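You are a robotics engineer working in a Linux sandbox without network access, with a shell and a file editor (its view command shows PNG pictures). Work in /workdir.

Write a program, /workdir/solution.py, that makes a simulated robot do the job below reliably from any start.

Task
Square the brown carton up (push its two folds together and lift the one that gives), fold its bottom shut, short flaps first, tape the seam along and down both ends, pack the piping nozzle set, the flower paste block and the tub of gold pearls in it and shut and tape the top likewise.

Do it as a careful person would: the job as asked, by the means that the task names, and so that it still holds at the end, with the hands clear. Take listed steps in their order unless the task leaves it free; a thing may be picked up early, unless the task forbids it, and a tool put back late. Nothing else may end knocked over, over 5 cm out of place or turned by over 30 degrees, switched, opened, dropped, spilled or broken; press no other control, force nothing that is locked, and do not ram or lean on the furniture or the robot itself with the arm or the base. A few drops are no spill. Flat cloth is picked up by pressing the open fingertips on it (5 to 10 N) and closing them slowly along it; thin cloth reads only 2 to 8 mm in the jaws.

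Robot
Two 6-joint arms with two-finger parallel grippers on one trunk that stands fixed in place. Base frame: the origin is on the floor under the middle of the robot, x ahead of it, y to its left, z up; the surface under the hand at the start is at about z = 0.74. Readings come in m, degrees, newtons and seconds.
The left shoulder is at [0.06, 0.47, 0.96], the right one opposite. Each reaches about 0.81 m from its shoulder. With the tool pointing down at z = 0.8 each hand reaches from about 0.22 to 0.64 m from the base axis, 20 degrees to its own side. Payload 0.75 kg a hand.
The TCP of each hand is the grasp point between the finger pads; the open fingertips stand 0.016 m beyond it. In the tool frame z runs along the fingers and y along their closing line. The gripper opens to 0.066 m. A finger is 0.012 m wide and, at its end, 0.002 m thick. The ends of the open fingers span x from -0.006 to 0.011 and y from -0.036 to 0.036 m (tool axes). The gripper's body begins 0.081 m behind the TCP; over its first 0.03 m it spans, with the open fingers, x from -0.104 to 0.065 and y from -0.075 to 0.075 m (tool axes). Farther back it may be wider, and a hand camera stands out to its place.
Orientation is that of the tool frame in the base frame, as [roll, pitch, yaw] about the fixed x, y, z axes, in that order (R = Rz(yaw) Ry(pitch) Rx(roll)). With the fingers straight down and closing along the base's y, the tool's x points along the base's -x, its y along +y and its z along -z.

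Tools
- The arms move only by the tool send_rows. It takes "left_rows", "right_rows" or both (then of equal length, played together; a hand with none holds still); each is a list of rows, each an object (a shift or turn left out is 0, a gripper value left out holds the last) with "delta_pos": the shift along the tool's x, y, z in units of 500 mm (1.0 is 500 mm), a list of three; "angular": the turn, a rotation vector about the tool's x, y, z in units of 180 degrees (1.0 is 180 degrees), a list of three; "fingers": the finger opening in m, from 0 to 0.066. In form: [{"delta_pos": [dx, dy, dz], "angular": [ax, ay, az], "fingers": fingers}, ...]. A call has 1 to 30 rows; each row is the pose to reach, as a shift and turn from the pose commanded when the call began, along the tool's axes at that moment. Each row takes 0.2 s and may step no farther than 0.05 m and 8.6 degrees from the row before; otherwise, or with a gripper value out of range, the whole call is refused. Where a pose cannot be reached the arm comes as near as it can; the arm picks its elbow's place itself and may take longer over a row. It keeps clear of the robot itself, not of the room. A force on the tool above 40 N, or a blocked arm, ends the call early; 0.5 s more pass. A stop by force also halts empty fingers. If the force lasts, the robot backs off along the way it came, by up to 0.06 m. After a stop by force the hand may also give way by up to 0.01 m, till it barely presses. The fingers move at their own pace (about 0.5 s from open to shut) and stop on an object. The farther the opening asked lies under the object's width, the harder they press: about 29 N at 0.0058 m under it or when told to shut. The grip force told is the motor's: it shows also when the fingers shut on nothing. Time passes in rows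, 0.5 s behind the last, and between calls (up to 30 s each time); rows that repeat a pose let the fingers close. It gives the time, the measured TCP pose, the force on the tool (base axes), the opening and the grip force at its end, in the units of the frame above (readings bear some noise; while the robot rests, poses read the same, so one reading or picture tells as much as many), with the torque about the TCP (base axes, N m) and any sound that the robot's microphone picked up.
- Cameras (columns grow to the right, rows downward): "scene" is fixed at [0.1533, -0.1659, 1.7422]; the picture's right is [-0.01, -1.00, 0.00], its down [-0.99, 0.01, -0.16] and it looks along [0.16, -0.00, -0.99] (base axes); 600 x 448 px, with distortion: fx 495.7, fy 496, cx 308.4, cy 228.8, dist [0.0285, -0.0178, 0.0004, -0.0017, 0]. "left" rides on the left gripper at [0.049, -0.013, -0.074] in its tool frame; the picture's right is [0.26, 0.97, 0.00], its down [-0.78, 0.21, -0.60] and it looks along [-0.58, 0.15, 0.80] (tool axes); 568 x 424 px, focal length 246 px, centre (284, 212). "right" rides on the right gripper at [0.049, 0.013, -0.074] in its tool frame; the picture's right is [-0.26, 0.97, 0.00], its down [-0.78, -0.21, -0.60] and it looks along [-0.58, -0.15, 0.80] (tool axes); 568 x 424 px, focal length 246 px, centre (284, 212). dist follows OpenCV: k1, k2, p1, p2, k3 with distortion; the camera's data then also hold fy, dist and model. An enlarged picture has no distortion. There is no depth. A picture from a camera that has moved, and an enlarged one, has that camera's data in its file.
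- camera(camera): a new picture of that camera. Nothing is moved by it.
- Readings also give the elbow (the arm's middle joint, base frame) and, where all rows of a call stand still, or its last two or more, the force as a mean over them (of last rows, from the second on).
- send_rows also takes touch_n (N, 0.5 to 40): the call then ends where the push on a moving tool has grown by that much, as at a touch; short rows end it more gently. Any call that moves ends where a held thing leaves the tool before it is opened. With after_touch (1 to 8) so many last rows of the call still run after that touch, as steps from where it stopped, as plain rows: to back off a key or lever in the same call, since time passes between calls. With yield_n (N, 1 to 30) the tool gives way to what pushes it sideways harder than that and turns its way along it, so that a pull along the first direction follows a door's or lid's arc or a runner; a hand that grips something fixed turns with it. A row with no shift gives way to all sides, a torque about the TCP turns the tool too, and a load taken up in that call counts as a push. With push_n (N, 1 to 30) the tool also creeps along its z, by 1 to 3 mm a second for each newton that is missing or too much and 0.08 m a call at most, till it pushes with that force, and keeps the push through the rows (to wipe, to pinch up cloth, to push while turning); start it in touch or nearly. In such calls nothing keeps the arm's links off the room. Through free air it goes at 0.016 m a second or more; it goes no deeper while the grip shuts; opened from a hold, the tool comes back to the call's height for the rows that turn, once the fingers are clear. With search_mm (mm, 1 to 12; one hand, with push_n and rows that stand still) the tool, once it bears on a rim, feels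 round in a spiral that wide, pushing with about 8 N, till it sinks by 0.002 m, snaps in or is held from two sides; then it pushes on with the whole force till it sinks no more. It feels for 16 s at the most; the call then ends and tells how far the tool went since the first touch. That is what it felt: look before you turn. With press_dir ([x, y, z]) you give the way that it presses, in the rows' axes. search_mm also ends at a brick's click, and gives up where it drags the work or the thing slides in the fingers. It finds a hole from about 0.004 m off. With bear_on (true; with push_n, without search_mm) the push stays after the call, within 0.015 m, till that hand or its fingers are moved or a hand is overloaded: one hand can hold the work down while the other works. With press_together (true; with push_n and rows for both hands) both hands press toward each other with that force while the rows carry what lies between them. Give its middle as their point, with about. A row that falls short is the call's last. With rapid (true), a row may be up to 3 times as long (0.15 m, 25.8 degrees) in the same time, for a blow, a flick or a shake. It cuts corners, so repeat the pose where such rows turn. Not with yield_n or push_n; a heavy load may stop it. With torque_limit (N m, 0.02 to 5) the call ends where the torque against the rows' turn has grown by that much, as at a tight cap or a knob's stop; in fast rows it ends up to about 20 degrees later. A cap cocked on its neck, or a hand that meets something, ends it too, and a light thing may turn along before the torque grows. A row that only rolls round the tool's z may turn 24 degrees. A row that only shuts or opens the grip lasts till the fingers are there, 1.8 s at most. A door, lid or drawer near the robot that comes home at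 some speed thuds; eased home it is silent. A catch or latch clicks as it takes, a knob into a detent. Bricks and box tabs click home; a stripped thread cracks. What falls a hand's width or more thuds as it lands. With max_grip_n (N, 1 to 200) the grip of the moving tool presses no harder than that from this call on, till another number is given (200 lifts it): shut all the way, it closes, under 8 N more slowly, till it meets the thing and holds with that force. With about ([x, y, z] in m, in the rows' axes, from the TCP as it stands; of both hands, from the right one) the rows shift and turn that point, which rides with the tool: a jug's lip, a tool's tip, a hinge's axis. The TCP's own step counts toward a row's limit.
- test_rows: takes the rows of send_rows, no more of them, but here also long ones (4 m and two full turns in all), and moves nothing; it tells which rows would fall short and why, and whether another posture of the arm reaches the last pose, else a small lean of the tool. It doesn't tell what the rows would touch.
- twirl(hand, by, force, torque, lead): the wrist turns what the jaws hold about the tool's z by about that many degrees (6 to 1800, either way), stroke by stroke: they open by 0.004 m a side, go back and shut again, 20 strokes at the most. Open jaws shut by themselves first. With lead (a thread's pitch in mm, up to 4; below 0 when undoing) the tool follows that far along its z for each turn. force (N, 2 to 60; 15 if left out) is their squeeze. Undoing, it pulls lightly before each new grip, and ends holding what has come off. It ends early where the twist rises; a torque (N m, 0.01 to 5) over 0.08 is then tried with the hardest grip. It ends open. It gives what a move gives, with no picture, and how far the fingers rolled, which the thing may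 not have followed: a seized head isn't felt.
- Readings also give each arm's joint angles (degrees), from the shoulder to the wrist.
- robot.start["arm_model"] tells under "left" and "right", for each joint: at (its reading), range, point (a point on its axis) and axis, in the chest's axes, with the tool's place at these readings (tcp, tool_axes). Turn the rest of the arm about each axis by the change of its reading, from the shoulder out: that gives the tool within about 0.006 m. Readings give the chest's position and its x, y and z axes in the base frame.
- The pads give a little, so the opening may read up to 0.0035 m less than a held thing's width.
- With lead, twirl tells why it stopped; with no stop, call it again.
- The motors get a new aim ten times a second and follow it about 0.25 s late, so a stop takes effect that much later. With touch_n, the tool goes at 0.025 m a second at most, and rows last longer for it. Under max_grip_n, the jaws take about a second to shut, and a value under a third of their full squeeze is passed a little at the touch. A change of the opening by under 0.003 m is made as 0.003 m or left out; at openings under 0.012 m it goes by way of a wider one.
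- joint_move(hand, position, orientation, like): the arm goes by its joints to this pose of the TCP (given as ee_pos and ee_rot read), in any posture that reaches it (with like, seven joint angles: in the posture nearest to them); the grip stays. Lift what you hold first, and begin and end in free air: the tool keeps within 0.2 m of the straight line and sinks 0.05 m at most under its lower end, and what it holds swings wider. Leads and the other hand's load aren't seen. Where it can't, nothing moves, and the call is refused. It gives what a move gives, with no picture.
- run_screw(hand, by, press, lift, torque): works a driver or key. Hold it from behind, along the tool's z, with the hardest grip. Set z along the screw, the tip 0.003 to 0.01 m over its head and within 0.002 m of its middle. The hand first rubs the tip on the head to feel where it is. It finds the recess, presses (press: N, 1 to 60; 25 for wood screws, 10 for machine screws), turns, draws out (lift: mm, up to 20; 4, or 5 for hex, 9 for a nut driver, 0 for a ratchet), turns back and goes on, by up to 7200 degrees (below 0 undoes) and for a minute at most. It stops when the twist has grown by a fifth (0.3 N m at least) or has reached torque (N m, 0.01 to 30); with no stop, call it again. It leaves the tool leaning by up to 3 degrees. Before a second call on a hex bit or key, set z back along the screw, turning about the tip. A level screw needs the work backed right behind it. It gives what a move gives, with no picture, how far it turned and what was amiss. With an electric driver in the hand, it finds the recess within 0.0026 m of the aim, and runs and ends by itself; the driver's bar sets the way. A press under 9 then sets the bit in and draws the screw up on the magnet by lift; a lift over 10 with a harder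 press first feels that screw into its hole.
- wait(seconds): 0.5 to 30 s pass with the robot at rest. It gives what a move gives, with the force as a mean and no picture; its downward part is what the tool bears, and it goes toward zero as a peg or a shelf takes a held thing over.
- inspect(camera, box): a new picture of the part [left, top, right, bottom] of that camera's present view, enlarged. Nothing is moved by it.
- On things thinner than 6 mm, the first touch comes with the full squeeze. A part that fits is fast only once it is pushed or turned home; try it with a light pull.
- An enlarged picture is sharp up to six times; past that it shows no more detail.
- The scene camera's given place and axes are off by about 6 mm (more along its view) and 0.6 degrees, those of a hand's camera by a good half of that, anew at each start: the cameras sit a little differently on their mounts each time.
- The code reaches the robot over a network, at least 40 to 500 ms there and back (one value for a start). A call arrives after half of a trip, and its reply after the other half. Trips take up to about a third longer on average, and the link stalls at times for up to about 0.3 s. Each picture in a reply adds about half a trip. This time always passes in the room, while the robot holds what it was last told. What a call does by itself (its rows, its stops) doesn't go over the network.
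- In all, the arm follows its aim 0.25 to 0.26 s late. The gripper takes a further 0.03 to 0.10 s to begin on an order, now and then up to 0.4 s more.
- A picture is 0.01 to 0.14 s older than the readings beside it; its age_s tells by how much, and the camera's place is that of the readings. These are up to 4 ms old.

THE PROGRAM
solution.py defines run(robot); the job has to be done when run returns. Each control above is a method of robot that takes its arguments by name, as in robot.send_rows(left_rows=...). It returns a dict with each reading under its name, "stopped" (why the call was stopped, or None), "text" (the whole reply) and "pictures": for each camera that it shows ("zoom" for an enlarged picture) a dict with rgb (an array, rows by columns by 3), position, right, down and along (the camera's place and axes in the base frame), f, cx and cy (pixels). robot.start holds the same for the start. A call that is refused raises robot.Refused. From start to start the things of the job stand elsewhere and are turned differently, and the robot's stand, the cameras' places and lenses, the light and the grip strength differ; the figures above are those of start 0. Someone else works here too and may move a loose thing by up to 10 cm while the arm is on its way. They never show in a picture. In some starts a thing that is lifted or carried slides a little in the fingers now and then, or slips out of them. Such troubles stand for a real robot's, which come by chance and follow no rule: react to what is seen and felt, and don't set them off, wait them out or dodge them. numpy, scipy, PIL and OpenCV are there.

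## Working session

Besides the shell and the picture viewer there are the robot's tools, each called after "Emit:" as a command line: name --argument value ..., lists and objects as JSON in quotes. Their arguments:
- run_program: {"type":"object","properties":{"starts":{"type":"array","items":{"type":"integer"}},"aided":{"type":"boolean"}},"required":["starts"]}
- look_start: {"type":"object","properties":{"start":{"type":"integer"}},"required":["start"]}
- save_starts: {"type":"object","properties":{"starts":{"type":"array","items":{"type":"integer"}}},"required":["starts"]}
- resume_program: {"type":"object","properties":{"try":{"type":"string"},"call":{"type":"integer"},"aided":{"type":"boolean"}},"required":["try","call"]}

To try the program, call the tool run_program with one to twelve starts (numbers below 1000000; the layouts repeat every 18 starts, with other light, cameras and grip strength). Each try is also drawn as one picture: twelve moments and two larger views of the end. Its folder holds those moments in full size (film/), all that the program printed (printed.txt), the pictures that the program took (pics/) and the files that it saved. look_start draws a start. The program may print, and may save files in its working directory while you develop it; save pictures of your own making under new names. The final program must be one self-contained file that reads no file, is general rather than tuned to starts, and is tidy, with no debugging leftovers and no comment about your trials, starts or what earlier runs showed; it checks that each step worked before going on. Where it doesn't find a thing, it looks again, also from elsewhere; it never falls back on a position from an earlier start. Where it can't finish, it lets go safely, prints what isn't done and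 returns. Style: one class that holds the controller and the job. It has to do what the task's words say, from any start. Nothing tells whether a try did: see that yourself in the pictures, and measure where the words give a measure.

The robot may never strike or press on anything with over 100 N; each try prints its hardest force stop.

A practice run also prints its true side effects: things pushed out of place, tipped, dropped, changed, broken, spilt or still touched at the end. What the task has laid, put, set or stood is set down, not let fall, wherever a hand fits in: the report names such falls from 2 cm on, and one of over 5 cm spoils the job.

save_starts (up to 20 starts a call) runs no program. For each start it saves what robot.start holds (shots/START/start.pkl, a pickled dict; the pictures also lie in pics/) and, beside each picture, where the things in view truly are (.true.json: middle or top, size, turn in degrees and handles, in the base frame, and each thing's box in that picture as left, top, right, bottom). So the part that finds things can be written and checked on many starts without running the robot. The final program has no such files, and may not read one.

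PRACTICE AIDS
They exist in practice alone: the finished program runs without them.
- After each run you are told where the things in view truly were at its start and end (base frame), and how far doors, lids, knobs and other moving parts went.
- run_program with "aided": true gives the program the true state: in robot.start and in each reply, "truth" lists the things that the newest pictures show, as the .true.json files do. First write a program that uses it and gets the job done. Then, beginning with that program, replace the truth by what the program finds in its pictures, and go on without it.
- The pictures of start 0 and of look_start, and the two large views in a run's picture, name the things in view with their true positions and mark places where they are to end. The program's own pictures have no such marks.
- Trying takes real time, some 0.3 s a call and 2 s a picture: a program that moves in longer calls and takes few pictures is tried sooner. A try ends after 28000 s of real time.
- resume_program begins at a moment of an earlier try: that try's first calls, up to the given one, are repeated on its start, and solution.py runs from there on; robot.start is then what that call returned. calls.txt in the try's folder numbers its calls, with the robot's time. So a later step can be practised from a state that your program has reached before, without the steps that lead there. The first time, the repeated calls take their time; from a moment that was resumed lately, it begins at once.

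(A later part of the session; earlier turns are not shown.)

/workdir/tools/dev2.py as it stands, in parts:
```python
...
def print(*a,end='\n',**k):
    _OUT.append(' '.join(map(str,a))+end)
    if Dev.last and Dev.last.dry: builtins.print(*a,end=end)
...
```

Emit:
run_program --starts '[214,138,207,31,108,218]' --aided true

```text
start 214: the program ran to its end; ended at 582 s after 322 calls; force stops 0; side effects: kit carton back bottom is still touched; kit carton front bottom is still touched; picture: runs/078_start214/film.png
truly, at the start (base frame, m): piping nozzle set middle [0.307, 0.209, 0.76], turned 14.0 degrees; brown carton inside top [0.376, -0.039, 0.818], turned -143.0 degrees; flower paste block middle [0.42, 0.137, 0.757], turned 74.0 degrees; tub of gold pearls middle [0.502, 0.13, 0.772], turned -94.0 degrees; brown carton back wall middle [0.283, -0.165, 0.751], turned to 178.0 degrees (shut 90.0, open 0.0); brown carton back bottom flap middle [0.229, -0.094, 0.751], turned to 0.0 degrees (shut 90.0, open 0.0); brown carton back top flap middle [0.336, -0.236, 0.751], turned to 0.0 degrees (shut 90.0, open 0.0); brown carton left wall middle [0.427, -0.057, 0.748], turned to 2.0 degrees (shut 90.0, open 0.0); brown carton front bottom flap middle [0.349, -0.004, 0.742], turned to 0.0 degrees (shut 90.0, open 0.0); brown carton front top flap middle [0.456, -0.146, 0.742], turned to 0.0 degrees (shut 90.0, open 0.0); brown carton left bottom flap middle [0.376, 0.011, 0.748], turned to 0.0 degrees (shut 90.0, open 0.0); brown carton left top flap middle [0.478, -0.125, 0.748], turned to 0.0 degrees (shut 90.0, open 0.0); carton leaflet middle [0.68, -0.126, 0.873], turned -98.0 degrees; red tape gun middle [0.404, -0.427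, 0.769], turned 1.0 degrees
truly, at the end (base frame, m): brown carton middle [0.302, -0.172, 0.866], turned -47.0 degrees; piping nozzle set middle [0.421, 0.345, 0.76], turned 90.0 degrees; brown carton inside top [0.359, -0.12, 0.91], turned -47.0 degrees; flower paste block middle [0.51, 0.341, 0.757], turned 89.0 degrees; tub of gold pearls middle [0.502, 0.247, 0.772], turned -91.0 degrees; brown carton front bottom flap middle [0.316, -0.16, 0.951], turned to 27.0 degrees (shut 90.0, open 0.0); brown carton back bottom flap middle [0.411, -0.064, 0.953], turned to 2.1 degrees (shut 90.0, open 0.0); brown carton left bottom flap middle [0.311, -0.066, 0.919], turned to 79.5 degrees (shut 90.0, open 0.0); brown carton back wall middle [0.411, -0.064, 0.865], turned to 87.8 degrees (shut 90.0, open 0.0); brown carton right bottom flap middle [0.402, -0.17, 0.91], turned to 93.9 degrees (shut 90.0, open 0.0); brown carton left wall middle [0.284, -0.04, 0.865], turned to 92.2 degrees (shut 90.0, open 0.0); brown carton right wall middle [0.429, -0.197, 0.865], turned to 92.2 degrees (shut 90.0, open 0.0); brown carton front top flap middle [0.3, -0.174, 0.778], turned to -2.1 degrees (shut 90.0, open 0.0); brown carton back top flap middle [0.404, -0.071, 0.777], turned to 13.4 degrees (shut 90.0, open 0.0); brown carton left top flap middle [0.284, -0.04, 0.781], turned to -0.0 degrees (shut 90.0, open 0.0); brown carton right top flap middle [0.428, -0.198, 0.781], turned to 0.0 degrees (shut 90.0, open 0.0)
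truly, parts that move: brown carton back wall turns from 90 (shut) to 0 (open) degrees: 178 at the start, 45 to 178 on the way, 87.8 at the end; brown carton back bottom flap turns from 90 (shut) to 0 (open) degrees: 0 at the start, -25.3 to 3.6 on the way, 2.1 at the end; brown carton back top flap turns from 90 (shut) to 0 (open) degrees: 0 at the start, -0.3 to 13.4 on the way, 13.4 at the end; brown carton left wall turns from 90 (shut) to 0 (open) degrees: 2 at the start, 2 to 135 on the way, 92.2 at the end; brown carton front bottom flap turns from 90 (shut) to 0 (open) degrees: 0 at the start, -1.9 to 28.4 on the way, 27 at the end; brown carton front top flap turns from 90 (shut) to 0 (open) degrees: 0 at the start, -8.2 to 3 on the way, -2.1 at the end; brown carton left bottom flap turns from 90 (shut) to 0 (open) degrees: 0 at the start, -0.3 to 128.3 on the way, 79.5 at the end; brown carton left top flap turns from 90 (shut) to 0 (open) degrees: 0 at the start, 0 to 0 on the way, -0 at the end
FAIL Setback('stopped in row 2 (left hand): the arm was blocked') ['shut:1749', 'fold_long:1703', 'press_flap:2352', 'press_flap:1664', 'go:1090']

start 138: the program ran to its end; ended at 697 s after 330 calls; force stops 0; side effects: kit gun was pushed out of place; kit carton back bottom is still touched; kit carton front bottom is still touched; picture: runs/078_start138/film.png
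truly, at the start (base frame, m): brown carton middle [0.346, -0.027, 0.742], turned -103.0 degrees; piping nozzle set middle [0.243, 0.197, 0.76], turned -85.0 degrees; brown carton inside top [0.302, -0.017, 0.818], turned -103.0 degrees; flower paste block middle [0.334, 0.194, 0.757], turned -75.0 degrees; tub of gold pearls middle [0.435, 0.198, 0.772], turned -106.0 degrees; brown carton back wall middle [0.312, -0.173, 0.751], turned to 178.0 degrees (shut 90.0, open 0.0); brown carton back top flap middle [0.398, -0.193, 0.751], turned to 0.0 degrees (shut 90.0, open 0.0); brown carton back bottom flap middle [0.225, -0.153, 0.751], turned to 0.0 degrees (shut 90.0, open 0.0); brown carton left wall middle [0.352, 0.002, 0.748], turned to 2.0 degrees (shut 90.0, open 0.0); brown carton front top flap middle [0.432, -0.047, 0.742], turned to 0.0 degrees (shut 90.0, open 0.0); brown carton left top flap middle [0.435, -0.017, 0.748], turned to 0.0 degrees (shut 90.0, open 0.0); brown carton front bottom flap middle [0.259, -0.007, 0.742], turned to 0.0 degrees (shut 90.0, open 0.0); brown carton left bottom flap middle [0.27, 0.021, 0.748], turned to 0.0 degrees (shut 90.0, open 0.0); carton leaflet middle [0.63, -0.135, 0.873], turned -91.0 degrees; red tape gun middle [0.349, -0.373, 0.769], turned 22.0 degrees
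truly, at the end (base frame, m): brown carton middle [0.3, -0.206, 0.868], turned -44.0 degrees; piping nozzle set middle [0.433, 0.347, 0.76], turned -89.0 degrees; brown carton inside top [0.352, -0.15, 0.912], turned -44.0 degrees; flower paste block middle [0.521, 0.345, 0.757], turned -89.0 degrees; tub of gold pearls middle [0.512, 0.255, 0.772], turned -110.0 degrees; brown carton left bottom flap middle [0.302, -0.099, 0.914], turned to 90.0 degrees (shut 90.0, open 0.0); brown carton left wall middle [0.273, -0.074, 0.866], turned to 92.4 degrees (shut 90.0, open 0.0); brown carton front bottom flap middle [0.326, -0.178, 0.918], turned to 90.3 degrees (shut 90.0, open 0.0); brown carton back bottom flap middle [0.374, -0.117, 0.918], turned to 90.3 degrees (shut 90.0, open 0.0); brown carton back wall middle [0.401, -0.09, 0.868], turned to 87.6 degrees (shut 90.0, open 0.0); brown carton right bottom flap middle [0.399, -0.196, 0.914], turned to 91.5 degrees (shut 90.0, open 0.0); brown carton left top flap middle [0.274, -0.075, 0.781], turned to 0.0 degrees (shut 90.0, open 0.0); brown carton front top flap middle [0.3, -0.207, 0.779], turned to -0.6 degrees (shut 90.0, open 0.0); brown carton back top flap middle [0.401, -0.092, 0.779], turned to 1.4 degrees (shut 90.0, open 0.0); brown carton right wall middle [0.428, -0.222, 0.869], turned to 92.4 degrees (shut 90.0, open 0.0); brown carton right top flap middle [0.428, -0.223, 0.784], turned to 0.0 degrees (shut 90.0, open 0.0)
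truly, parts that move: brown carton back wall turns from 90 (shut) to 0 (open) degrees: 178 at the start, 45 to 178 on the way, 87.6 at the end; brown carton back top flap turns from 90 (shut) to 0 (open) degrees: 0 at the start, -0.9 to 7.7 on the way, 1.4 at the end; brown carton back bottom flap turns from 90 (shut) to 0 (open) degrees: 0 at the start, -27 to 90.3 on the way, 90.3 at the end; brown carton left wall turns from 90 (shut) to 0 (open) degrees: 2 at the start, 2 to 135 on the way, 92.4 at the end; brown carton front top flap turns from 90 (shut) to 0 (open) degrees: 0 at the start, -8.2 to 3.1 on the way, -0.6 at the end; brown carton left top flap turns from 90 (shut) to 0 (open) degrees: 0 at the start, 0 to 0 on the way, 0 at the end; brown carton front bottom flap turns from 90 (shut) to 0 (open) degrees: 0 at the start, -3.5 to 90.3 on the way, 90.3 at the end; brown carton left bottom flap turns from 90 (shut) to 0 (open) degrees: 0 at the start, 0 to 139.9 on the way, 90 at the end

start 207: the program ran to its end; ended at 608 s after 327 calls; force stops 0; side effects: kit carton back bottom is still touched; kit carton front bottom is still touched; picture: runs/078_start207/film.png
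truly, at the start (base frame, m): brown carton middle [0.395, -0.206, 0.742], turned -121.0 degrees; piping nozzle set middle [0.283, 0.085, 0.76], turned -71.0 degrees; brown carton inside top [0.356, -0.183, 0.818], turned -121.0 degrees; flower paste block middle [0.405, 0.045, 0.757], turned -61.0 degrees; tub of gold pearls middle [0.495, 0.05, 0.772], turned -99.0 degrees; brown carton back top flap middle [0.393, -0.38, 0.751], turned to 0.0 degrees (shut 90.0, open 0.0); brown carton back wall middle [0.317, -0.334, 0.751], turned to 178.0 degrees (shut 90.0, open 0.0); brown carton front top flap middle [0.471, -0.252, 0.742], turned to 0.0 degrees (shut 90.0, open 0.0); brown carton left top flap middle [0.483, -0.224, 0.748], turned to 0.0 degrees (shut 90.0, open 0.0); brown carton left wall middle [0.41, -0.18, 0.748], turned to 2.0 degrees (shut 90.0, open 0.0); brown carton back bottom flap middle [0.241, -0.288, 0.751], turned to 0.0 degrees (shut 90.0, open 0.0); brown carton front bottom flap middle [0.319, -0.16, 0.742], turned to 0.0 degrees (shut 90.0, open 0.0); brown carton left bottom flap middle [0.338, -0.136, 0.748], turned to 0.0 degrees (shut 90.0, open 0.0); red tape gun middle [0.393, -0.547, 0.769], turned 13.0 degrees; carton leaflet middle [0.701, -0.301, 0.873], turned -89.0 degrees
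truly, at the end (base frame, m): brown carton middle [0.312, -0.199, 0.866], turned -40.0 degrees; piping nozzle set middle [0.427, 0.338, 0.76], turned -91.0 degrees; brown carton inside top [0.361, -0.139, 0.911], turned -40.0 degrees; flower paste block middle [0.518, 0.342, 0.757], turned -91.0 degrees; tub of gold pearls middle [0.506, 0.244, 0.772], turned -123.0 degrees; brown carton left bottom flap middle [0.307, -0.092, 0.912], turned to 91.8 degrees (shut 90.0, open 0.0); brown carton left wall middle [0.276, -0.069, 0.866], turned to 92.4 degrees (shut 90.0, open 0.0); brown carton front bottom flap middle [0.336, -0.169, 0.917], turned to 90.3 degrees (shut 90.0, open 0.0); brown carton back bottom flap middle [0.38, -0.106, 0.917], turned to 89.9 degrees (shut 90.0, open 0.0); brown carton back wall middle [0.405, -0.076, 0.866], turned to 87.6 degrees (shut 90.0, open 0.0); brown carton right bottom flap middle [0.41, -0.182, 0.912], turned to 91.1 degrees (shut 90.0, open 0.0); brown carton left top flap middle [0.276, -0.069, 0.781], turned to -0.0 degrees (shut 90.0, open 0.0); brown carton front top flap middle [0.312, -0.198, 0.778], turned to 0.4 degrees (shut 90.0, open 0.0); brown carton back top flap middle [0.403, -0.078, 0.778], turned to 3.4 degrees (shut 90.0, open 0.0); brown carton right wall middle [0.441, -0.205, 0.866], turned to 92.4 degrees (shut 90.0, open 0.0); brown carton right top flap middle [0.441, -0.206, 0.782], turned to 0.0 degrees (shut 90.0, open 0.0)
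truly, parts that move: brown carton back top flap turns from 90 (shut) to 0 (open) degrees: 0 at the start, -1 to 15.1 on the way, 3.4 at the end; brown carton back wall turns from 90 (shut) to 0 (open) degrees: 178 at the start, 45 to 178 on the way, 87.6 at the end; brown carton front top flap turns from 90 (shut) to 0 (open) degrees: 0 at the start, -6.9 to 5 on the way, 0.4 at the end; brown carton left top flap turns from 90 (shut) to 0 (open) degrees: 0 at the start, 0 to 0 on the way, -0 at the end; brown carton left wall turns from 90 (shut) to 0 (open) degrees: 2 at the start, 2 to 135 on the way, 92.4 at the end; brown carton back bottom flap turns from 90 (shut) to 0 (open) degrees: 0 at the start, -21.3 to 89.9 on the way, 89.9 at the end; brown carton front bottom flap turns from 90 (shut) to 0 (open) degrees: 0 at the start, -3.5 to 90.4 on the way, 90.3 at the end; brown carton left bottom flap turns from 90 (shut) to 0 (open) degrees: 0 at the start, -0.4 to 151.4 on the way, 91.8 at the end

start 31: the program ran to its end; ended at 759 s after 332 calls; force stops 0; side effects: kit carton front bottom is still touched; picture: runs/078_start31/film.png
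truly, at the start (base frame, m): brown carton middle [0.445, -0.201, 0.742], turned -116.0 degrees; piping nozzle set middle [0.354, 0.029, 0.76], turned -83.0 degrees; brown carton inside top [0.405, -0.181, 0.818], turned -116.0 degrees; flower paste block middle [0.439, 0.005, 0.757], turned -93.0 degrees; tub of gold pearls middle [0.525, 0.002, 0.772], turned -73.0 degrees; brown carton left bottom flap middle [0.382, -0.137, 0.748], turned to 0.0 degrees (shut 90.0, open 0.0); brown carton front bottom flap middle [0.365, -0.162, 0.742], turned to 0.0 degrees (shut 90.0, open 0.0); brown carton back wall middle [0.38, -0.336, 0.751], turned to 178.0 degrees (shut 90.0, open 0.0); brown carton back bottom flap middle [0.3, -0.297, 0.751], turned to 0.0 degrees (shut 90.0, open 0.0); brown carton right wall middle [0.367, -0.363, 0.744], turned to 2.0 degrees (shut 90.0, open 0.0); brown carton right bottom flap middle [0.29, -0.326, 0.744], turned to -0.0 degrees (shut 90.0, open 0.0); brown carton left wall middle [0.458, -0.174, 0.748], turned to 2.0 degrees (shut 90.0, open 0.0); brown carton back top flap middle [0.46, -0.374, 0.751], turned to 0.0 degrees (shut 90.0, open 0.0); brown carton right top flap middle [0.443, -0.4, 0.744], turned to -0.0 degrees (shut 90.0, open 0.0); brown carton front top flap middle [0.525, -0.239, 0.742], turned to 0.0 degrees (shut 90.0, open 0.0); brown carton left top flap middle [0.535, -0.21, 0.748], turned to 0.0 degrees (shut 90.0, open 0.0)
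truly, at the end (base frame, m): brown carton middle [0.349, -0.469, 0.967], turned -43.0 degrees; piping nozzle set middle [0.423, 0.336, 0.76], turned -91.0 degrees; brown carton inside top [0.409, -0.403, 0.968], turned -43.0 degrees; flower paste block middle [0.514, 0.341, 0.757], turned -90.0 degrees; tub of gold pearls middle [0.503, 0.238, 0.772], turned -102.0 degrees; brown carton front bottom flap middle [0.371, -0.427, 1.043], turned to 1.9 degrees (shut 90.0, open 0.0); brown carton left bottom flap middle [0.361, -0.35, 0.967], turned to 75.1 degrees (shut 90.0, open 0.0); brown carton right bottom flap middle [0.459, -0.448, 0.98], turned to 89.8 degrees (shut 90.0, open 0.0); brown carton left wall middle [0.32, -0.351, 0.913], turned to 90.7 degrees (shut 90.0, open 0.0); brown carton back bottom flap middle [0.468, -0.336, 0.967], turned to -0.6 degrees (shut 90.0, open 0.0); brown carton front top flap middle [0.328, -0.509, 0.891], turned to -0.3 degrees (shut 90.0, open 0.0); brown carton right wall middle [0.476, -0.494, 0.946], turned to 90.7 degrees (shut 90.0, open 0.0); brown carton back wall middle [0.447, -0.377, 0.891], turned to 89.3 degrees (shut 90.0, open 0.0); brown carton left top flap middle [0.3, -0.39, 0.84], turned to -0.0 degrees (shut 90.0, open 0.0); brown carton right top flap middle [0.456, -0.533, 0.873], turned to 0.0 degrees (shut 90.0, open 0.0); red tape gun middle [0.43, -0.577, 0.769], turned 14.0 degrees
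truly, parts that move: brown carton left bottom flap turns from 90 (shut) to 0 (open) degrees: 0 at the start, 0 to 125.5 on the way, 75.1 at the end; brown carton front bottom flap turns from 90 (shut) to 0 (open) degrees: 0 at the start, -2.4 to 21 on the way, 1.9 at the end; brown carton back wall turns from 90 (shut) to 0 (open) degrees: 178 at the start, 45 to 178 on the way, 89.3 at the end; brown carton back bottom flap turns from 90 (shut) to 0 (open) degrees: 0 at the start, -19.8 to 8 on the way, -0.6 at the end; brown carton right wall turns from 90 (shut) to 0 (open) degrees: 2 at the start, 2 to 135 on the way, 90.7 at the end; brown carton right bottom flap turns from 90 (shut) to 0 (open) degrees: -0 at the start, -0 to 149.2 on the way, 89.8 at the end; brown carton left wall turns from 90 (shut) to 0 (open) degrees: 2 at the start, 2 to 135 on the way, 90.7 at the end; brown carton back top flap turns from 90 (shut) to 0 (open) degrees: 0 at the start, -0.9 to 6.3 on the way, -0.7 at the end
FAIL Setback('the carton is not seen') ['find_carton:2227', 'find_carton:1237', 'find:1226', 'expect:2300', 'expect:1102']

start 108: the program ran to its end; ended at 725 s after 315 calls; force stops 0; side effects: kit gun was pushed out of place; picture: runs/078_start108/film.png
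truly, at the start (base frame, m): brown carton middle [0.32, -0.15, 0.742], turned -90.0 degrees; piping nozzle set middle [0.276, 0.102, 0.76], turned 77.0 degrees; brown carton inside top [0.275, -0.15, 0.818], turned -90.0 degrees; flower paste block middle [0.35, 0.075, 0.757], turned -90.0 degrees; tub of gold pearls middle [0.445, 0.055, 0.772], turned -90.0 degrees; brown carton left wall middle [0.32, -0.12, 0.748], turned to 2.0 degrees (shut 90.0, open 0.0); brown carton left top flap middle [0.405, -0.12, 0.748], turned to 0.0 degrees (shut 90.0, open 0.0); brown carton left bottom flap middle [0.235, -0.12, 0.748], turned to 0.0 degrees (shut 90.0, open 0.0); brown carton front top flap middle [0.409, -0.15, 0.742], turned to 0.0 degrees (shut 90.0, open 0.0); brown carton back wall middle [0.32, -0.3, 0.751], turned to 178.0 degrees (shut 90.0, open 0.0); brown carton back top flap middle [0.409, -0.3, 0.751], turned to 0.0 degrees (shut 90.0, open 0.0); brown carton front bottom flap middle [0.231, -0.15, 0.742], turned to 0.0 degrees (shut 90.0, open 0.0); brown carton right wall middle [0.32, -0.33, 0.744], turned to 2.0 degrees (shut 90.0, open 0.0); brown carton right top flap middle [0.405, -0.33, 0.744], turned to -0.0 degrees (shut 90.0, open 0.0); brown carton back bottom flap middle [0.231, -0.3, 0.751], turned to 0.0 degrees (shut 90.0, open 0.0); brown carton right bottom flap middle [0.235, -0.33, 0.744], turned to -0.0 degrees (shut 90.0, open 0.0)
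truly, at the end (base frame, m): brown carton middle [0.376, -0.337, 0.896], turned -60.0 degrees; piping nozzle set middle [0.41, 0.359, 0.76], turned 91.0 degrees; flower paste block middle [0.501, 0.362, 0.757], turned -89.0 degrees; tub of gold pearls middle [0.494, 0.266, 0.772], turned -104.0 degrees; brown carton front top flap middle [0.3, -0.381, 0.895], turned to -0.4 degrees (shut 90.0, open 0.0); brown carton right top flap middle [0.359, -0.474, 0.818], turned to 0.1 degrees (shut 90.0, open 0.0); brown carton left wall middle [0.325, -0.247, 0.819], turned to 87.4 degrees (shut 90.0, open 0.0); brown carton left bottom flap middle [0.395, -0.247, 0.821], turned to 69.2 degrees (shut 90.0, open 0.0); brown carton right wall middle [0.432, -0.432, 0.819], turned to 87.4 degrees (shut 90.0, open 0.0); brown carton front bottom flap middle [0.453, -0.292, 0.897], turned to -0.7 degrees (shut 90.0, open 0.0); brown carton left top flap middle [0.252, -0.289, 0.818], turned to -0.0 degrees (shut 90.0, open 0.0); brown carton right bottom flap middle [0.451, -0.377, 0.818], turned to 94.6 degrees (shut 90.0, open 0.0); brown carton back top flap middle [0.304, -0.386, 0.742], turned to 1.1 degrees (shut 90.0, open 0.0); brown carton back wall middle [0.381, -0.342, 0.742], turned to 92.6 degrees (shut 90.0, open 0.0); red tape gun middle [0.434, -0.545, 0.769], turned 14.0 degrees; brown carton back bottom flap middle [0.458, -0.297, 0.742], turned to -1.2 degrees (shut 90.0, open 0.0)
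truly, parts that move: brown carton left wall turns from 90 (shut) to 0 (open) degrees: 2 at the start, 2 to 135 on the way, 87.4 at the end; brown carton left top flap turns from 90 (shut) to 0 (open) degrees: 0 at the start, 0 to 0 on the way, -0 at the end; brown carton left bottom flap turns from 90 (shut) to 0 (open) degrees: 0 at the start, 0 to 117.5 on the way, 69.2 at the end; brown carton front top flap turns from 90 (shut) to 0 (open) degrees: 0 at the start, -3.3 to 3.1 on the way, -0.4 at the end; brown carton back wall turns from 90 (shut) to 0 (open) degrees: 178 at the start, 45 to 178 on the way, 92.6 at the end; brown carton back top flap turns from 90 (shut) to 0 (open) degrees: 0 at the start, -0.8 to 13.3 on the way, 1.1 at the end; brown carton front bottom flap turns from 90 (shut) to 0 (open) degrees: 0 at the start, -2.6 to 14.8 on the way, -0.7 at the end; brown carton right wall turns from 90 (shut) to 0 (open) degrees: 2 at the start, 2 to 135 on the way, 87.4 at the end
FAIL Setback('the flap is not in the jaws') ['pinch:1621', 'check_pinch:1604', 'check_grip:1105', 'expect:2300', 'expect:1102']

start 218: the program ran to its end; ended at 525 s after 284 calls; force stops 0; side effects: kit carton back bottom is still touched; kit carton front bottom is still touched; picture: runs/078_start218/film.png
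truly, at the start (base frame, m): brown carton middle [0.411, -0.183, 0.742], turned -121.0 degrees; piping nozzle set middle [0.297, 0.088, 0.76], turned -96.0 degrees; brown carton inside top [0.372, -0.161, 0.818], turned -121.0 degrees; flower paste block middle [0.41, 0.108, 0.757], turned 78.0 degrees; tub of gold pearls middle [0.509, 0.083, 0.772], turned -73.0 degrees; brown carton back wall middle [0.334, -0.312, 0.751], turned to 178.0 degrees (shut 90.0, open 0.0); brown carton back bottom flap middle [0.258, -0.267, 0.751], turned to 0.0 degrees (shut 90.0, open 0.0); brown carton back top flap middle [0.41, -0.358, 0.751], turned to 0.0 degrees (shut 90.0, open 0.0); brown carton front bottom flap middle [0.334, -0.138, 0.742], turned to 0.0 degrees (shut 90.0, open 0.0); brown carton left wall middle [0.426, -0.158, 0.748], turned to 2.0 degrees (shut 90.0, open 0.0); brown carton left bottom flap middle [0.353, -0.114, 0.748], turned to 0.0 degrees (shut 90.0, open 0.0); brown carton front top flap middle [0.487, -0.229, 0.742], turned to 0.0 degrees (shut 90.0, open 0.0); brown carton left top flap middle [0.499, -0.201, 0.748], turned to 0.0 degrees (shut 90.0, open 0.0); red tape gun middle [0.406, -0.515, 0.769], turned 4.0 degrees; carton leaflet middle [0.704, -0.187, 0.873], turned -99.0 degrees
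truly, at the end (base frame, m): brown carton middle [0.314, -0.192, 0.866], turned -38.0 degrees; piping nozzle set middle [0.421, 0.348, 0.76], turned -91.0 degrees; brown carton inside top [0.361, -0.131, 0.911], turned -38.0 degrees; flower paste block middle [0.512, 0.349, 0.757], turned 89.0 degrees; tub of gold pearls middle [0.503, 0.251, 0.772], turned -85.0 degrees; brown carton left bottom flap middle [0.305, -0.086, 0.912], turned to 91.4 degrees (shut 90.0, open 0.0); brown carton back bottom flap middle [0.38, -0.097, 0.917], turned to 90.3 degrees (shut 90.0, open 0.0); brown carton left wall middle [0.274, -0.064, 0.866], turned to 92.4 degrees (shut 90.0, open 0.0); brown carton front bottom flap middle [0.337, -0.162, 0.917], turned to 90.4 degrees (shut 90.0, open 0.0); brown carton back wall middle [0.403, -0.066, 0.866], turned to 87.6 degrees (shut 90.0, open 0.0); brown carton right bottom flap middle [0.412, -0.172, 0.911], turned to 93.4 degrees (shut 90.0, open 0.0); brown carton left top flap middle [0.274, -0.064, 0.781], turned to -0.0 degrees (shut 90.0, open 0.0); brown carton back top flap middle [0.402, -0.067, 0.778], turned to 1.9 degrees (shut 90.0, open 0.0); brown carton right wall middle [0.443, -0.194, 0.866], turned to 92.4 degrees (shut 90.0, open 0.0); brown carton front top flap middle [0.314, -0.192, 0.778], turned to 0.3 degrees (shut 90.0, open 0.0); red tape gun middle [0.428, -0.521, 0.769], turned 17.0 degrees
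truly, parts that move: brown carton back wall turns from 90 (shut) to 0 (open) degrees: 178 at the start, 45 to 178 on the way, 87.6 at the end; brown carton back bottom flap turns from 90 (shut) to 0 (open) degrees: 0 at the start, -24.8 to 90.3 on the way, 90.3 at the end; brown carton back top flap turns from 90 (shut) to 0 (open) degrees: 0 at the start, -1.7 to 4.7 on the way, 1.9 at the end; brown carton front bottom flap turns from 90 (shut) to 0 (open) degrees: 0 at the start, -1.5 to 90.4 on the way, 90.4 at the end; brown carton left wall turns from 90 (shut) to 0 (open) degrees: 2 at the start, 2 to 135 on the way, 92.4 at the end; brown carton left bottom flap turns from 90 (shut) to 0 (open) degrees: 0 at the start, 0 to 151.3 on the way, 91.4 at the end; brown carton front top flap turns from 90 (shut) to 0 (open) degrees: 0 at the start, -4.5 to 3.2 on the way, 0.3 at the end; brown carton left top flap turns from 90 (shut) to 0 (open) degrees: 0 at the start, 0 to 0 on the way, -0 at the end
```

```bash
cd /workdir; for s in 214 138 31 108 207; do echo == $s; sed -n '/MARK 2 /,$p' runs/078_start$s/out.txt | sed -E 's/([-0-9]+\/r[0-9]+\/d-?[0-9]+\/l[0-9]+ )+(([-0-9]+\/r[0-9]+\/d-?[0-9]+\/l[0-9]+ ){5})/.. \2/' | grep -v conf | tail -n +5 | cut -c1-170; done
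```

```text
== 214
.. 88/r55/d-2/l11 103/r52/d-0/l14 114/r51/d4/l16 125/r51/d6/l16 131/r51/d7/l12 | 1
166 pressed sh 93.0 t 90 y -41.0 c [ 278 -125  866] BB-7 LB126 d  Le[-6 -8  6] Re[-8  7 -4]
170 box [330 -65] g52 err [5 4 0] 0.4 sh90/91 [ 0 77 -5  0] s0.75 BB-7 LB77
180 box [ 337 -135] g45 err [ 8  3 -1] -0.2 sh89/88 [ 0 77  0  0] s0.86 LB77
.. 92/r57/d-1/l4 106/r53/d-2/l8 117/r51/d-1/l14 129/r50/d-1/l19 158/r45/d1/l8 | 3
194 pressed sh 93.0 t 90 y -47.0 c [ 280 -196  866] BB-3 LB77 RB154 d  Le[-5 -4 -5] Re[-5  6 -1]
198 box [ 343 -135] g46 err [ 8  4 -4] -0.1 sh91/92 [ 0 77  0 94] s0.70 BB-3 LB77 RB95
.. 4/r58/d-16/l6 10/r58/d-20/l5 18/r57/d-19/l5 22/r57/d-21/l7 23/r57/d-24/l7   STOP 207 row 2 (left hand): the arm was blocked; the commanded pose 
shut: stopped in row 2 (left hand): the arm was blocked
tie l tie r 216 box [ 358 -167] g18 err [7 4 0] 0.8 sh89/90 [ 0 77  0 94] s0.80 BB-3 FB10 LB77 RB94
226 box [ 349 -140] g45 err [ 6  4 -7] 0.3 sh87/89 [ 0 77  0 94] s0.61 BB-4 FB6 LB77 RB94
.. 7/r59/d-15/l6 14/r56/d-17/l8 14/r55/d-24/l9 16/r54/d-27/l8 17/r54/d-29/l8   STOP 235 row 2 (left hand): the arm was blocked; the commanded pose 
shut: stopped in row 2 (left hand): the arm was blocked
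tie l tie r 244 box [ 354 -168] g17 err [8 4 0] 0.3 sh90/90 [ 0 77  0 94] s0.83 BB-3 FB12 LB77 RB94
254 box [ 348 -142] g45 err [ 7  5 -1] 0.1 sh89/89 [ 0 77  0 94] s0.65 FB8 LB77 RB94
.. 14/r58/d-12/l6 20/r57/d-16/l7 21/r56/d-23/l7 23/r56/d-26/l9 24/r56/d-29/l10   STOP 263 row 2 (left hand): the arm was blocked; the commanded pose 
shut: stopped in row 2 (left hand): the arm was blocked
tie l tie r vs0.56 vh0.87 275 box [ 395 -120] g49 err [8 4 0] 0.8 sh90/91 [ 0 77  0 94] s0.87 BB-3 FB13 LB77 RB94
285 box [ 336 -128] g46 err [8 8 0] 1.0 sh90/90 [ 0 77  0 94] s0.66 FB10 LB77 RB94
.. 15/r58/d-12/l3 20/r57/d-17/l4 21/r57/d-24/l5 23/r57/d-26/l8 24/r57/d-29/l11   STOP 294 row 2 (left hand): the arm was blocked; the commanded pose 
shut: stopped in row 2 (left hand): the arm was blocked
tie l tie r 303 box [ 377 -104] g46 err [6 5 0] 0.4 sh90/91 [ 0 77  0 94] s0.69 FB13 LB77 RB94
313 box [ 337 -129] g47 err [8 8 0] 0.7 sh91/91 [ 0 77  0 94] s0.64 FB9 LB77 RB94
.. 18/r57/d-10/l3 20/r57/d-19/l3 22/r56/d-24/l5 23/r57/d-27/l9 24/r56/d-29/l14   STOP 322 row 2 (left hand): the arm was blocked; the commanded pose 
shut: stopped in row 2 (left hand): the arm was blocked
FAIL Setback('stopped in row 2 (left hand): the arm was blocked') ['shut:1749', 'fold_long:1703', 'press_flap:2352', 'press_flap:1664', 'go:1090']
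== 138
.. 77/r57/d-2/l10 94/r53/d-2/l6 107/r49/d-1/l10 118/r49/d1/l13 129/r49/d3/l14 | 1
194 pressed sh 92.8 t 90 y -42.0 c [ 284 -129  866] BB-8 LB120 d  Le[-6 -9  9] Re[-1  3 -1]
vh0.87 200 box [329 -76] g49 err [-8 -2 -1] -0.5 sh91/89 [ 0 76 -5  0] s0.87 BB-8 LB73
vh0.73 211 box [ 326 -140] g44 err [-6  5 -1] 0.2 sh89/90 [ 0 76  0  0] s0.73 LB73
.. 95/r56/d-1/l5 113/r51/d-1/l5 127/r50/d-1/l9 143/r46/d-0/l9 154/r45/d-0/l10 | 3
225 pressed sh 93.0 t 90 y -47.0 c [ 280 -202  866] LB73 RB150 d  Le[-5 -3 -4] Re[-7  8 -2]
vh0.71 231 box [ 328 -142] g44 err [-7  5  0] 0.5 sh92/92 [ 0 76  0 92] s0.71 LB73 RB93
.. 12/r57/d-13/l3 20/r57/d-16/l2 21/r58/d-24/l4 21/r57/d-28/l8 21/r57/d-31/l11 | 0
240 pressed sh 92.1 t 90 y -47.0 c [ 310 -182  866] BT8 FB18 FT-8 LB74 RB92 d  Le[67 40 -5] Re[ 2 -1 11]
shut: the front flap does not go down
vh0.78 249 box [ 304 -182] g17 err [-7  4  0] 1.1 sh88/89 [ 4 69  0 92] s0.78 BB-4 FB6 LB72 RB92
vh0.81 253 box [ 304 -179] g15 err [-7  6  0] -0.5 sh88/89 [ 4 69  0 92] s0.81 BB-4 FB6 LB72 RB92
vh0.84 264 box [336 -81] g45 err [-7  4  0] -0.3 sh89/88 [ 0 69  0 92] s0.84 BB-4 FB4 LB72 RB92
vh0.69 271 box [342 -91] g45 err [-2 -5 -1] -0.5 sh83/88 [ 0 69  0 92] s0.69 BB-4 LB72 RB92
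.. 97/r53/d0/l3 112/r49/d-0/l4 127/r47/d-0/l4 141/r45/d1/l3 155/r45/d2/l3 | 1
280 pressed sh 92.4 t 90 y -44.0 c [ 286 -137  866] BB-4 LB140 RB92 d  Le[2 0 1] Re[-3  3 -2]
vh0.74 286 box [332 -83] g47 err [-9  1  0] 0.5 sh92/89 [ 0 92  0 92] s0.74 BB-4 LB85 RB92
vh0.70 297 box [ 329 -141] g44 err [-6  6  0] 0.5 sh88/90 [ 0 92  0 92] s0.70 FB4 LB85 RB92
.. 27/r58/d-12/l2 41/r57/d-9/l6 56/r53/d-5/l11 73/r47/d-5/l11 89/r47/d-6/l10 | 0
307 pressed sh 92.4 t 90 y -44.0 c [ 297 -206  866] FB86 LB89 RB92 d  Le[ 6  2 -2] Re[-7  7  1]
309 firm sh 92.4 t 90 y -44.0 c [ 300 -207  866] BB-4 FB90 LB90 RB92 d  Le[ 2  1 -6] Re[-8  0 -3]
.. 32/r53/d-0/l41 47/r52/d-0/l34 64/r53/d-0/l19 83/r53/d-0/l9 93/r53/d-0/l11 | 2
320 pressed sh 92.4 t 90 y -44.0 c [ 300 -207  866] BB87 FB90 LB90 RB92 d  Le[-5 -5  8] Re[-8 -1 -2]
vh0.88 325 box [ 343 -145] g47 err [-8  5  0] 0.5 sh93/92 [90 90 90 90] s0.88 BB87 FB85 LB90 RB92
MARK 2shut 326 t690
vh0.89 330 box [ 342 -143] g47 err [-9  5 -2] 0.5 sh92/92 [90 90 90 90] s0.89 BB90 FB90 LB90 RB92
MARK 3 330 t697
== 31
.. 76/r57/d-2/l12 92/r53/d-2/l8 106/r49/d-1/l13 120/r49/d-0/l12 128/r49/d2/l11 | 1
213 pressed sh 92.9 t 90 y -42.0 c [ 267 -129  866] BB-6 LB124 d  Le[-4 -7  8] Re[-1  2 -2]
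vh0.80 219 box [316 -68] g49 err [-1  5  0] -0.6 sh95/90 [ 0 75 -5  0] s0.80 BB-6 LB76
vh0.79 230 box [ 346 -131] g47 err [2 8 0] 0.3 sh87/88 [ 0 75  0  0] s0.79 LB75
.. 94/r56/d-1/l5 113/r52/d-1/l5 124/r50/d-1/l9 140/r47/d-0/l11 155/r43/d0/l10 | 3
244 pressed sh 92.7 t 90 y -45.0 c [ 293 -201  866] LB75 RB146 d  Le[-1 -2 -4] Re[-7  7  0]
vh0.74 250 box [ 347 -135] g47 err [1 8 0] 0.6 sh92/92 [ 0 75  0 92] s0.74 LB75 RB90
.. 11/r56/d-15/l4 16/r55/d-18/l6 21/r55/d-21/l8 22/r55/d-25/l8 23/r55/d-28/l9   STOP 259 row 2 (left hand): the arm was blocked; the commanded pose 
shut: stopped in row 2 (left hand): the arm was blocked
tie l tie r vh0.91 270 box [ 327 -185] g21 err [0 7 0] -0.9 sh91/90 [ 0 75  0 92] s0.91 FB8 LB75 RB90
vh0.70 281 box [ 352 -133] g46 err [ 5  9 -3] -0.2 sh89/88 [ 0 75  0 92] s0.70 FB5 LB75 RB90
.. 14/r55/d-32/l12 15/r55/d-31/l14 17/r56/d-30/l17 18/r56/d-31/l19 19/r55/d-31/l22 | 0
295 pressed sh 91.2 t 90 y -46.0 c [ 323 -180  866] BB8 FB21 LB78 RB90 d  Le[139  86  -7] Re[  6 -20   6]
shut: the front flap does not go down
tie l vh0.00 vh0.00 shut: the carton is not seen
vh0.00 vh0.00 shut: the carton is not seen
vh0.00 vh0.00 shut: the carton is not seen
FAIL Setback('the carton is not seen') ['find_carton:2227', 'find_carton:1237', 'find:1226', 'expect:2300', 'expect:1102']
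== 108
.. 79/r55/d-5/l13 98/r53/d-2/l7 109/r50/d1/l13 122/r50/d3/l13 128/r50/d4/l11 | 1
194 pressed sh 92.7 t 90 y -39.0 c [ 283 -113  866] BB-8 LB116 d  Le[-3 -8  8] Re[-3  4 -2]
vh0.83 200 box [339 -73] g51 err [  7 -16  -1] -1.7 sh90/88 [ 0 75 -5  0] s0.83 BB-8 LB70
vh0.91 211 box [ 332 -133] g44 err [ 7 -5  0] -1.4 sh89/91 [ 0 75  0  0] s0.91 LB70
.. 117/r51/d-1/l10 127/r51/d1/l16 134/r51/d1/l25 139/r50/d1/l34 163/r43/d2/l27 | 3
227 pressed sh 93.9 t 89 y -45.0 c [ 282 -186  867] BB-4 LB70 RB158 d  Le[-4 -5 -2] Re[-16  22   2]
vh0.73 233 box [ 341 -132] g46 err [ 7 -4 -2] -0.4 sh91/92 [ 0 75  0 97] s0.73 BB-3 LB70 RB104
.. 1/r59/d-11/l3 9/r59/d-14/l3 11/r57/d-22/l3 12/r57/d-26/l4 11/r57/d-30/l5   STOP 241 row 2 (left hand): the arm was blocked; the commanded pose 
shut: stopped in row 2 (left hand): the arm was blocked
tie l tie r vh0.85 252 box [ 337 -220] g37 err [ 2 -8  0] -1.9 sh90/90 [ 0 75  0 97] s0.85 BB-5 LB70 RB96
vh0.68 263 box [ 359 -143] g43 err [ 9  0 -7] -1.6 sh89/87 [ 0 75  0 97] s0.68 BB-4 LB70 RB96
.. -7/r60/d-14/l7 -3/r60/d-19/l10 1/r58/d-21/l13 1/r57/d-26/l17 2/r57/d-28/l20   STOP 271 row 2 (left hand): the arm was blocked; the commanded pose 
shut: stopped in row 2 (left hand): the arm was blocked
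tie l tie r vh0.00 vh0.29 shut: the carton is not seen
vh0.00 vh0.51 297 box [ 352 -341] g-10 err [-26  -1  47] -40.4 sh127/87 [ 0 75  0 97] s0.51 LB69 RB95
shut: the flap is not in the jaws
vh0.43 vh0.36 312 box [ 369 -347] g4 err [-9 -7 47] -26.2 sh111/87 [ 0 75  0 97] s0.43 RB95
shut: the flap is not in the jaws
FAIL Setback('the flap is not in the jaws') ['pinch:1621', 'check_pinch:1604', 'check_grip:1105', 'expect:2300', 'expect:1102']
== 207
.. 111/r51/d3/l21 123/r51/d5/l20 126/r51/d6/l18 127/r48/d6/l17 129/r47/d4/l15 | 1
177 pressed sh 93.0 t 90 y -43.0 c [ 280 -131  866] BB-4 LB126 d  Le[-4 -8 13] Re[-9  8 -2]
181 box [331 -69] g49 err [-1  6  0] 0.6 sh90/91 [ 0 76 -5  0] s0.79 BB-4 LB77
191 box [ 341 -130] g46 err [1 6 0] 0.1 sh90/91 [ 0 76  0  0] s0.81 LB77
.. 103/r54/d-1/l3 112/r54/d-0/l12 121/r53/d-0/l20 148/r45/d2/l10 157/r43/d2/l8 | 3
206 pressed sh 92.9 t 89 y -45.0 c [ 299 -191  866] BB-3 LB77 RB149 d  Le[-1 -2 -2] Re[-5  6  1]
210 box [ 350 -129] g47 err [ 5  8 -2] 0.7 sh92/91 [ 0 76  0 93] s0.71 LB77 RB91
.. 9/r59/d-15/l2 16/r58/d-16/l3 21/r57/d-19/l5 23/r57/d-24/l7 24/r57/d-26/l11   STOP 219 row 2 (left hand): the arm was blocked; the commanded pose 
shut: stopped in row 2 (left hand): the arm was blocked
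tie l tie r 228 box [ 386 -103] g49 err [-1  5  0] 0.9 sh90/91 [ 0 76  0 93] s0.80 FB12 LB77 RB91
238 box [ 344 -130] g46 err [2 7 0] 0.7 sh88/89 [ 0 76  0 93] s0.70 FB8 LB77 RB91
.. 24/r56/d-17/l5 26/r57/d-21/l8 27/r56/d-26/l13 28/r55/d-28/l18 30/r56/d-27/l24 | 0
248 pressed sh 92.4 t 91 y -48.0 c [ 309 -177  866] BT15 FB31 FT-7 LB80 RB91 d  Le[67 44 -4] Re[-6  9 22]
shut: the front flap does not go down
255 box [ 378 -105] g47 err [-1  4  0] 0.8 sh90/91 [ 9 69  0 93] s0.83 FB15 LB77 RB91
257 box [ 378 -104] g47 err [-1  5  0] 0.8 sh90/91 [ 9 69  0 93] s0.86 FB15 LB77 RB91
267 box [339 -77] g47 err [0 6 0] 0.8 sh91/91 [ 0 69  0 93] s0.77 FB9 LB77 RB91
273 box [338 -76] g47 err [ 0  7 -1] 0.7 sh90/91 [ 0 69  0 93] s0.77 BT3 FB4 LB77 RB91
.. 112/r49/d-0/l5 126/r48/d2/l5 138/r47/d3/l4 147/r46/d3/l7 154/r45/d3/l6 | 1
283 pressed sh 92.4 t 90 y -42.0 c [ 283 -139  867] BT3 LB151 RB91 d  Le[6 0 2] Re[-6  4 -3]
287 box [335 -76] g48 err [-1  5  0] 0.8 sh90/91 [ 0 92  0 93] s0.76 BT3 LB92 RB91
297 box [ 343 -130] g46 err [ 2  7 -2] 1.4 sh90/91 [ 0 92  0 93] s0.68 BT3 FB8 LB92 RB91
.. 31/r58/d-10/l5 44/r56/d-9/l8 59/r50/d-5/l11 75/r48/d-4/l12 90/r47/d-6/l10 | 0
307 pressed sh 92.4 t 90 y -41.0 c [ 307 -197  866] BT3 FB86 LB92 RB91 d  Le[ 6  4 -5] Re[-7  7  3]
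309 firm sh 92.4 t 90 y -41.0 c [ 311 -199  866] BT3 FB90 LB92 RB91 d  Le[ 0  1 -5] Re[-8 -1 -3]
.. 27/r51/d-1/l54 38/r52/d-0/l49 54/r51/d-0/l38 72/r53/d-0/l16 90/r52/d-0/l5 | 2
321 pressed sh 92.4 t 90 y -40.0 c [ 310 -200  866] BB90 FB90 LB92 RB91 d  Le[-3 -2  4] Re[-9 -1 -3]
324 box [ 358 -132] g50 err [1 7 0] -0.2 sh93/92 [90 90 90 90] s0.89 BB90 FB90 LB92 RB91
MARK 2shut 325 t606
327 box [ 359 -132] g51 err [0 6 0] 0.5 sh93/92 [90 90 90 90] s0.91 BB90 BT3 FB90 LB92 RB91
MARK 3 327 t608
```

```bash
cd /workdir; python3 - <<'E'
import re,glob
for r in sorted(glob.glob('runs/07[34]_start*'))+sorted(glob.glob('runs/07[012]_start*')):
    try: t=open(r+'/out.txt').read()
    except Exception: continue
    o=[]
    for s in re.findall(r'((?:-?\d+/r\d+/d-?\d+/l\d+ )+)',t):
        P=[tuple(map(int,re.match(r'(-?\d+)/r(\d+)/d(-?\d+)/l(\d+)',x).groups())) for x in s.split()]
        k=min(range(len(P)),key=lambda i:P[i][2])
        if P[k][2]<-13: o.append('['+' '.join(f'{p[0]}/{p[2]}' for p in P[max(0,k-1):k+2])+f' end{P[-1][0]}]')
    if o: print(r[5:],*o)
E
```

```text
074_start108 [6/-14 15/-15 27/-12 end92]
074_start138 [35/-18 38/-19 end38] [36/-19 39/-20 end39] [36/-14 39/-16 45/-16 end45]
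074_start203 [8/-15 15/-17 26/-15 end91]
074_start204 [11/-14 18/-16 30/-14 end90]
074_start205 [0/-16 8/-18 22/-11 end69]
074_start206 [21/-13 30/-15 45/-9 end93]
074_start207 [12/-15 19/-17 27/-17 end93]
074_start208 [8/-14 16/-16 26/-16 end90]
074_start209 [19/-15 28/-16 41/-11 end92]
074_start210 [3/-16 10/-18 23/-11 end91]
074_start31 [9/-13 16/-16 26/-16 end92]
072_start101 [11/-14 17/-16 26/-16 end92]
072_start17 [9/-13 17/-15 30/-13 end93]
072_start200 [12/-13 20/-14 31/-13 end90]
072_start25 [3/-16 9/-18 21/-15 end90]
```

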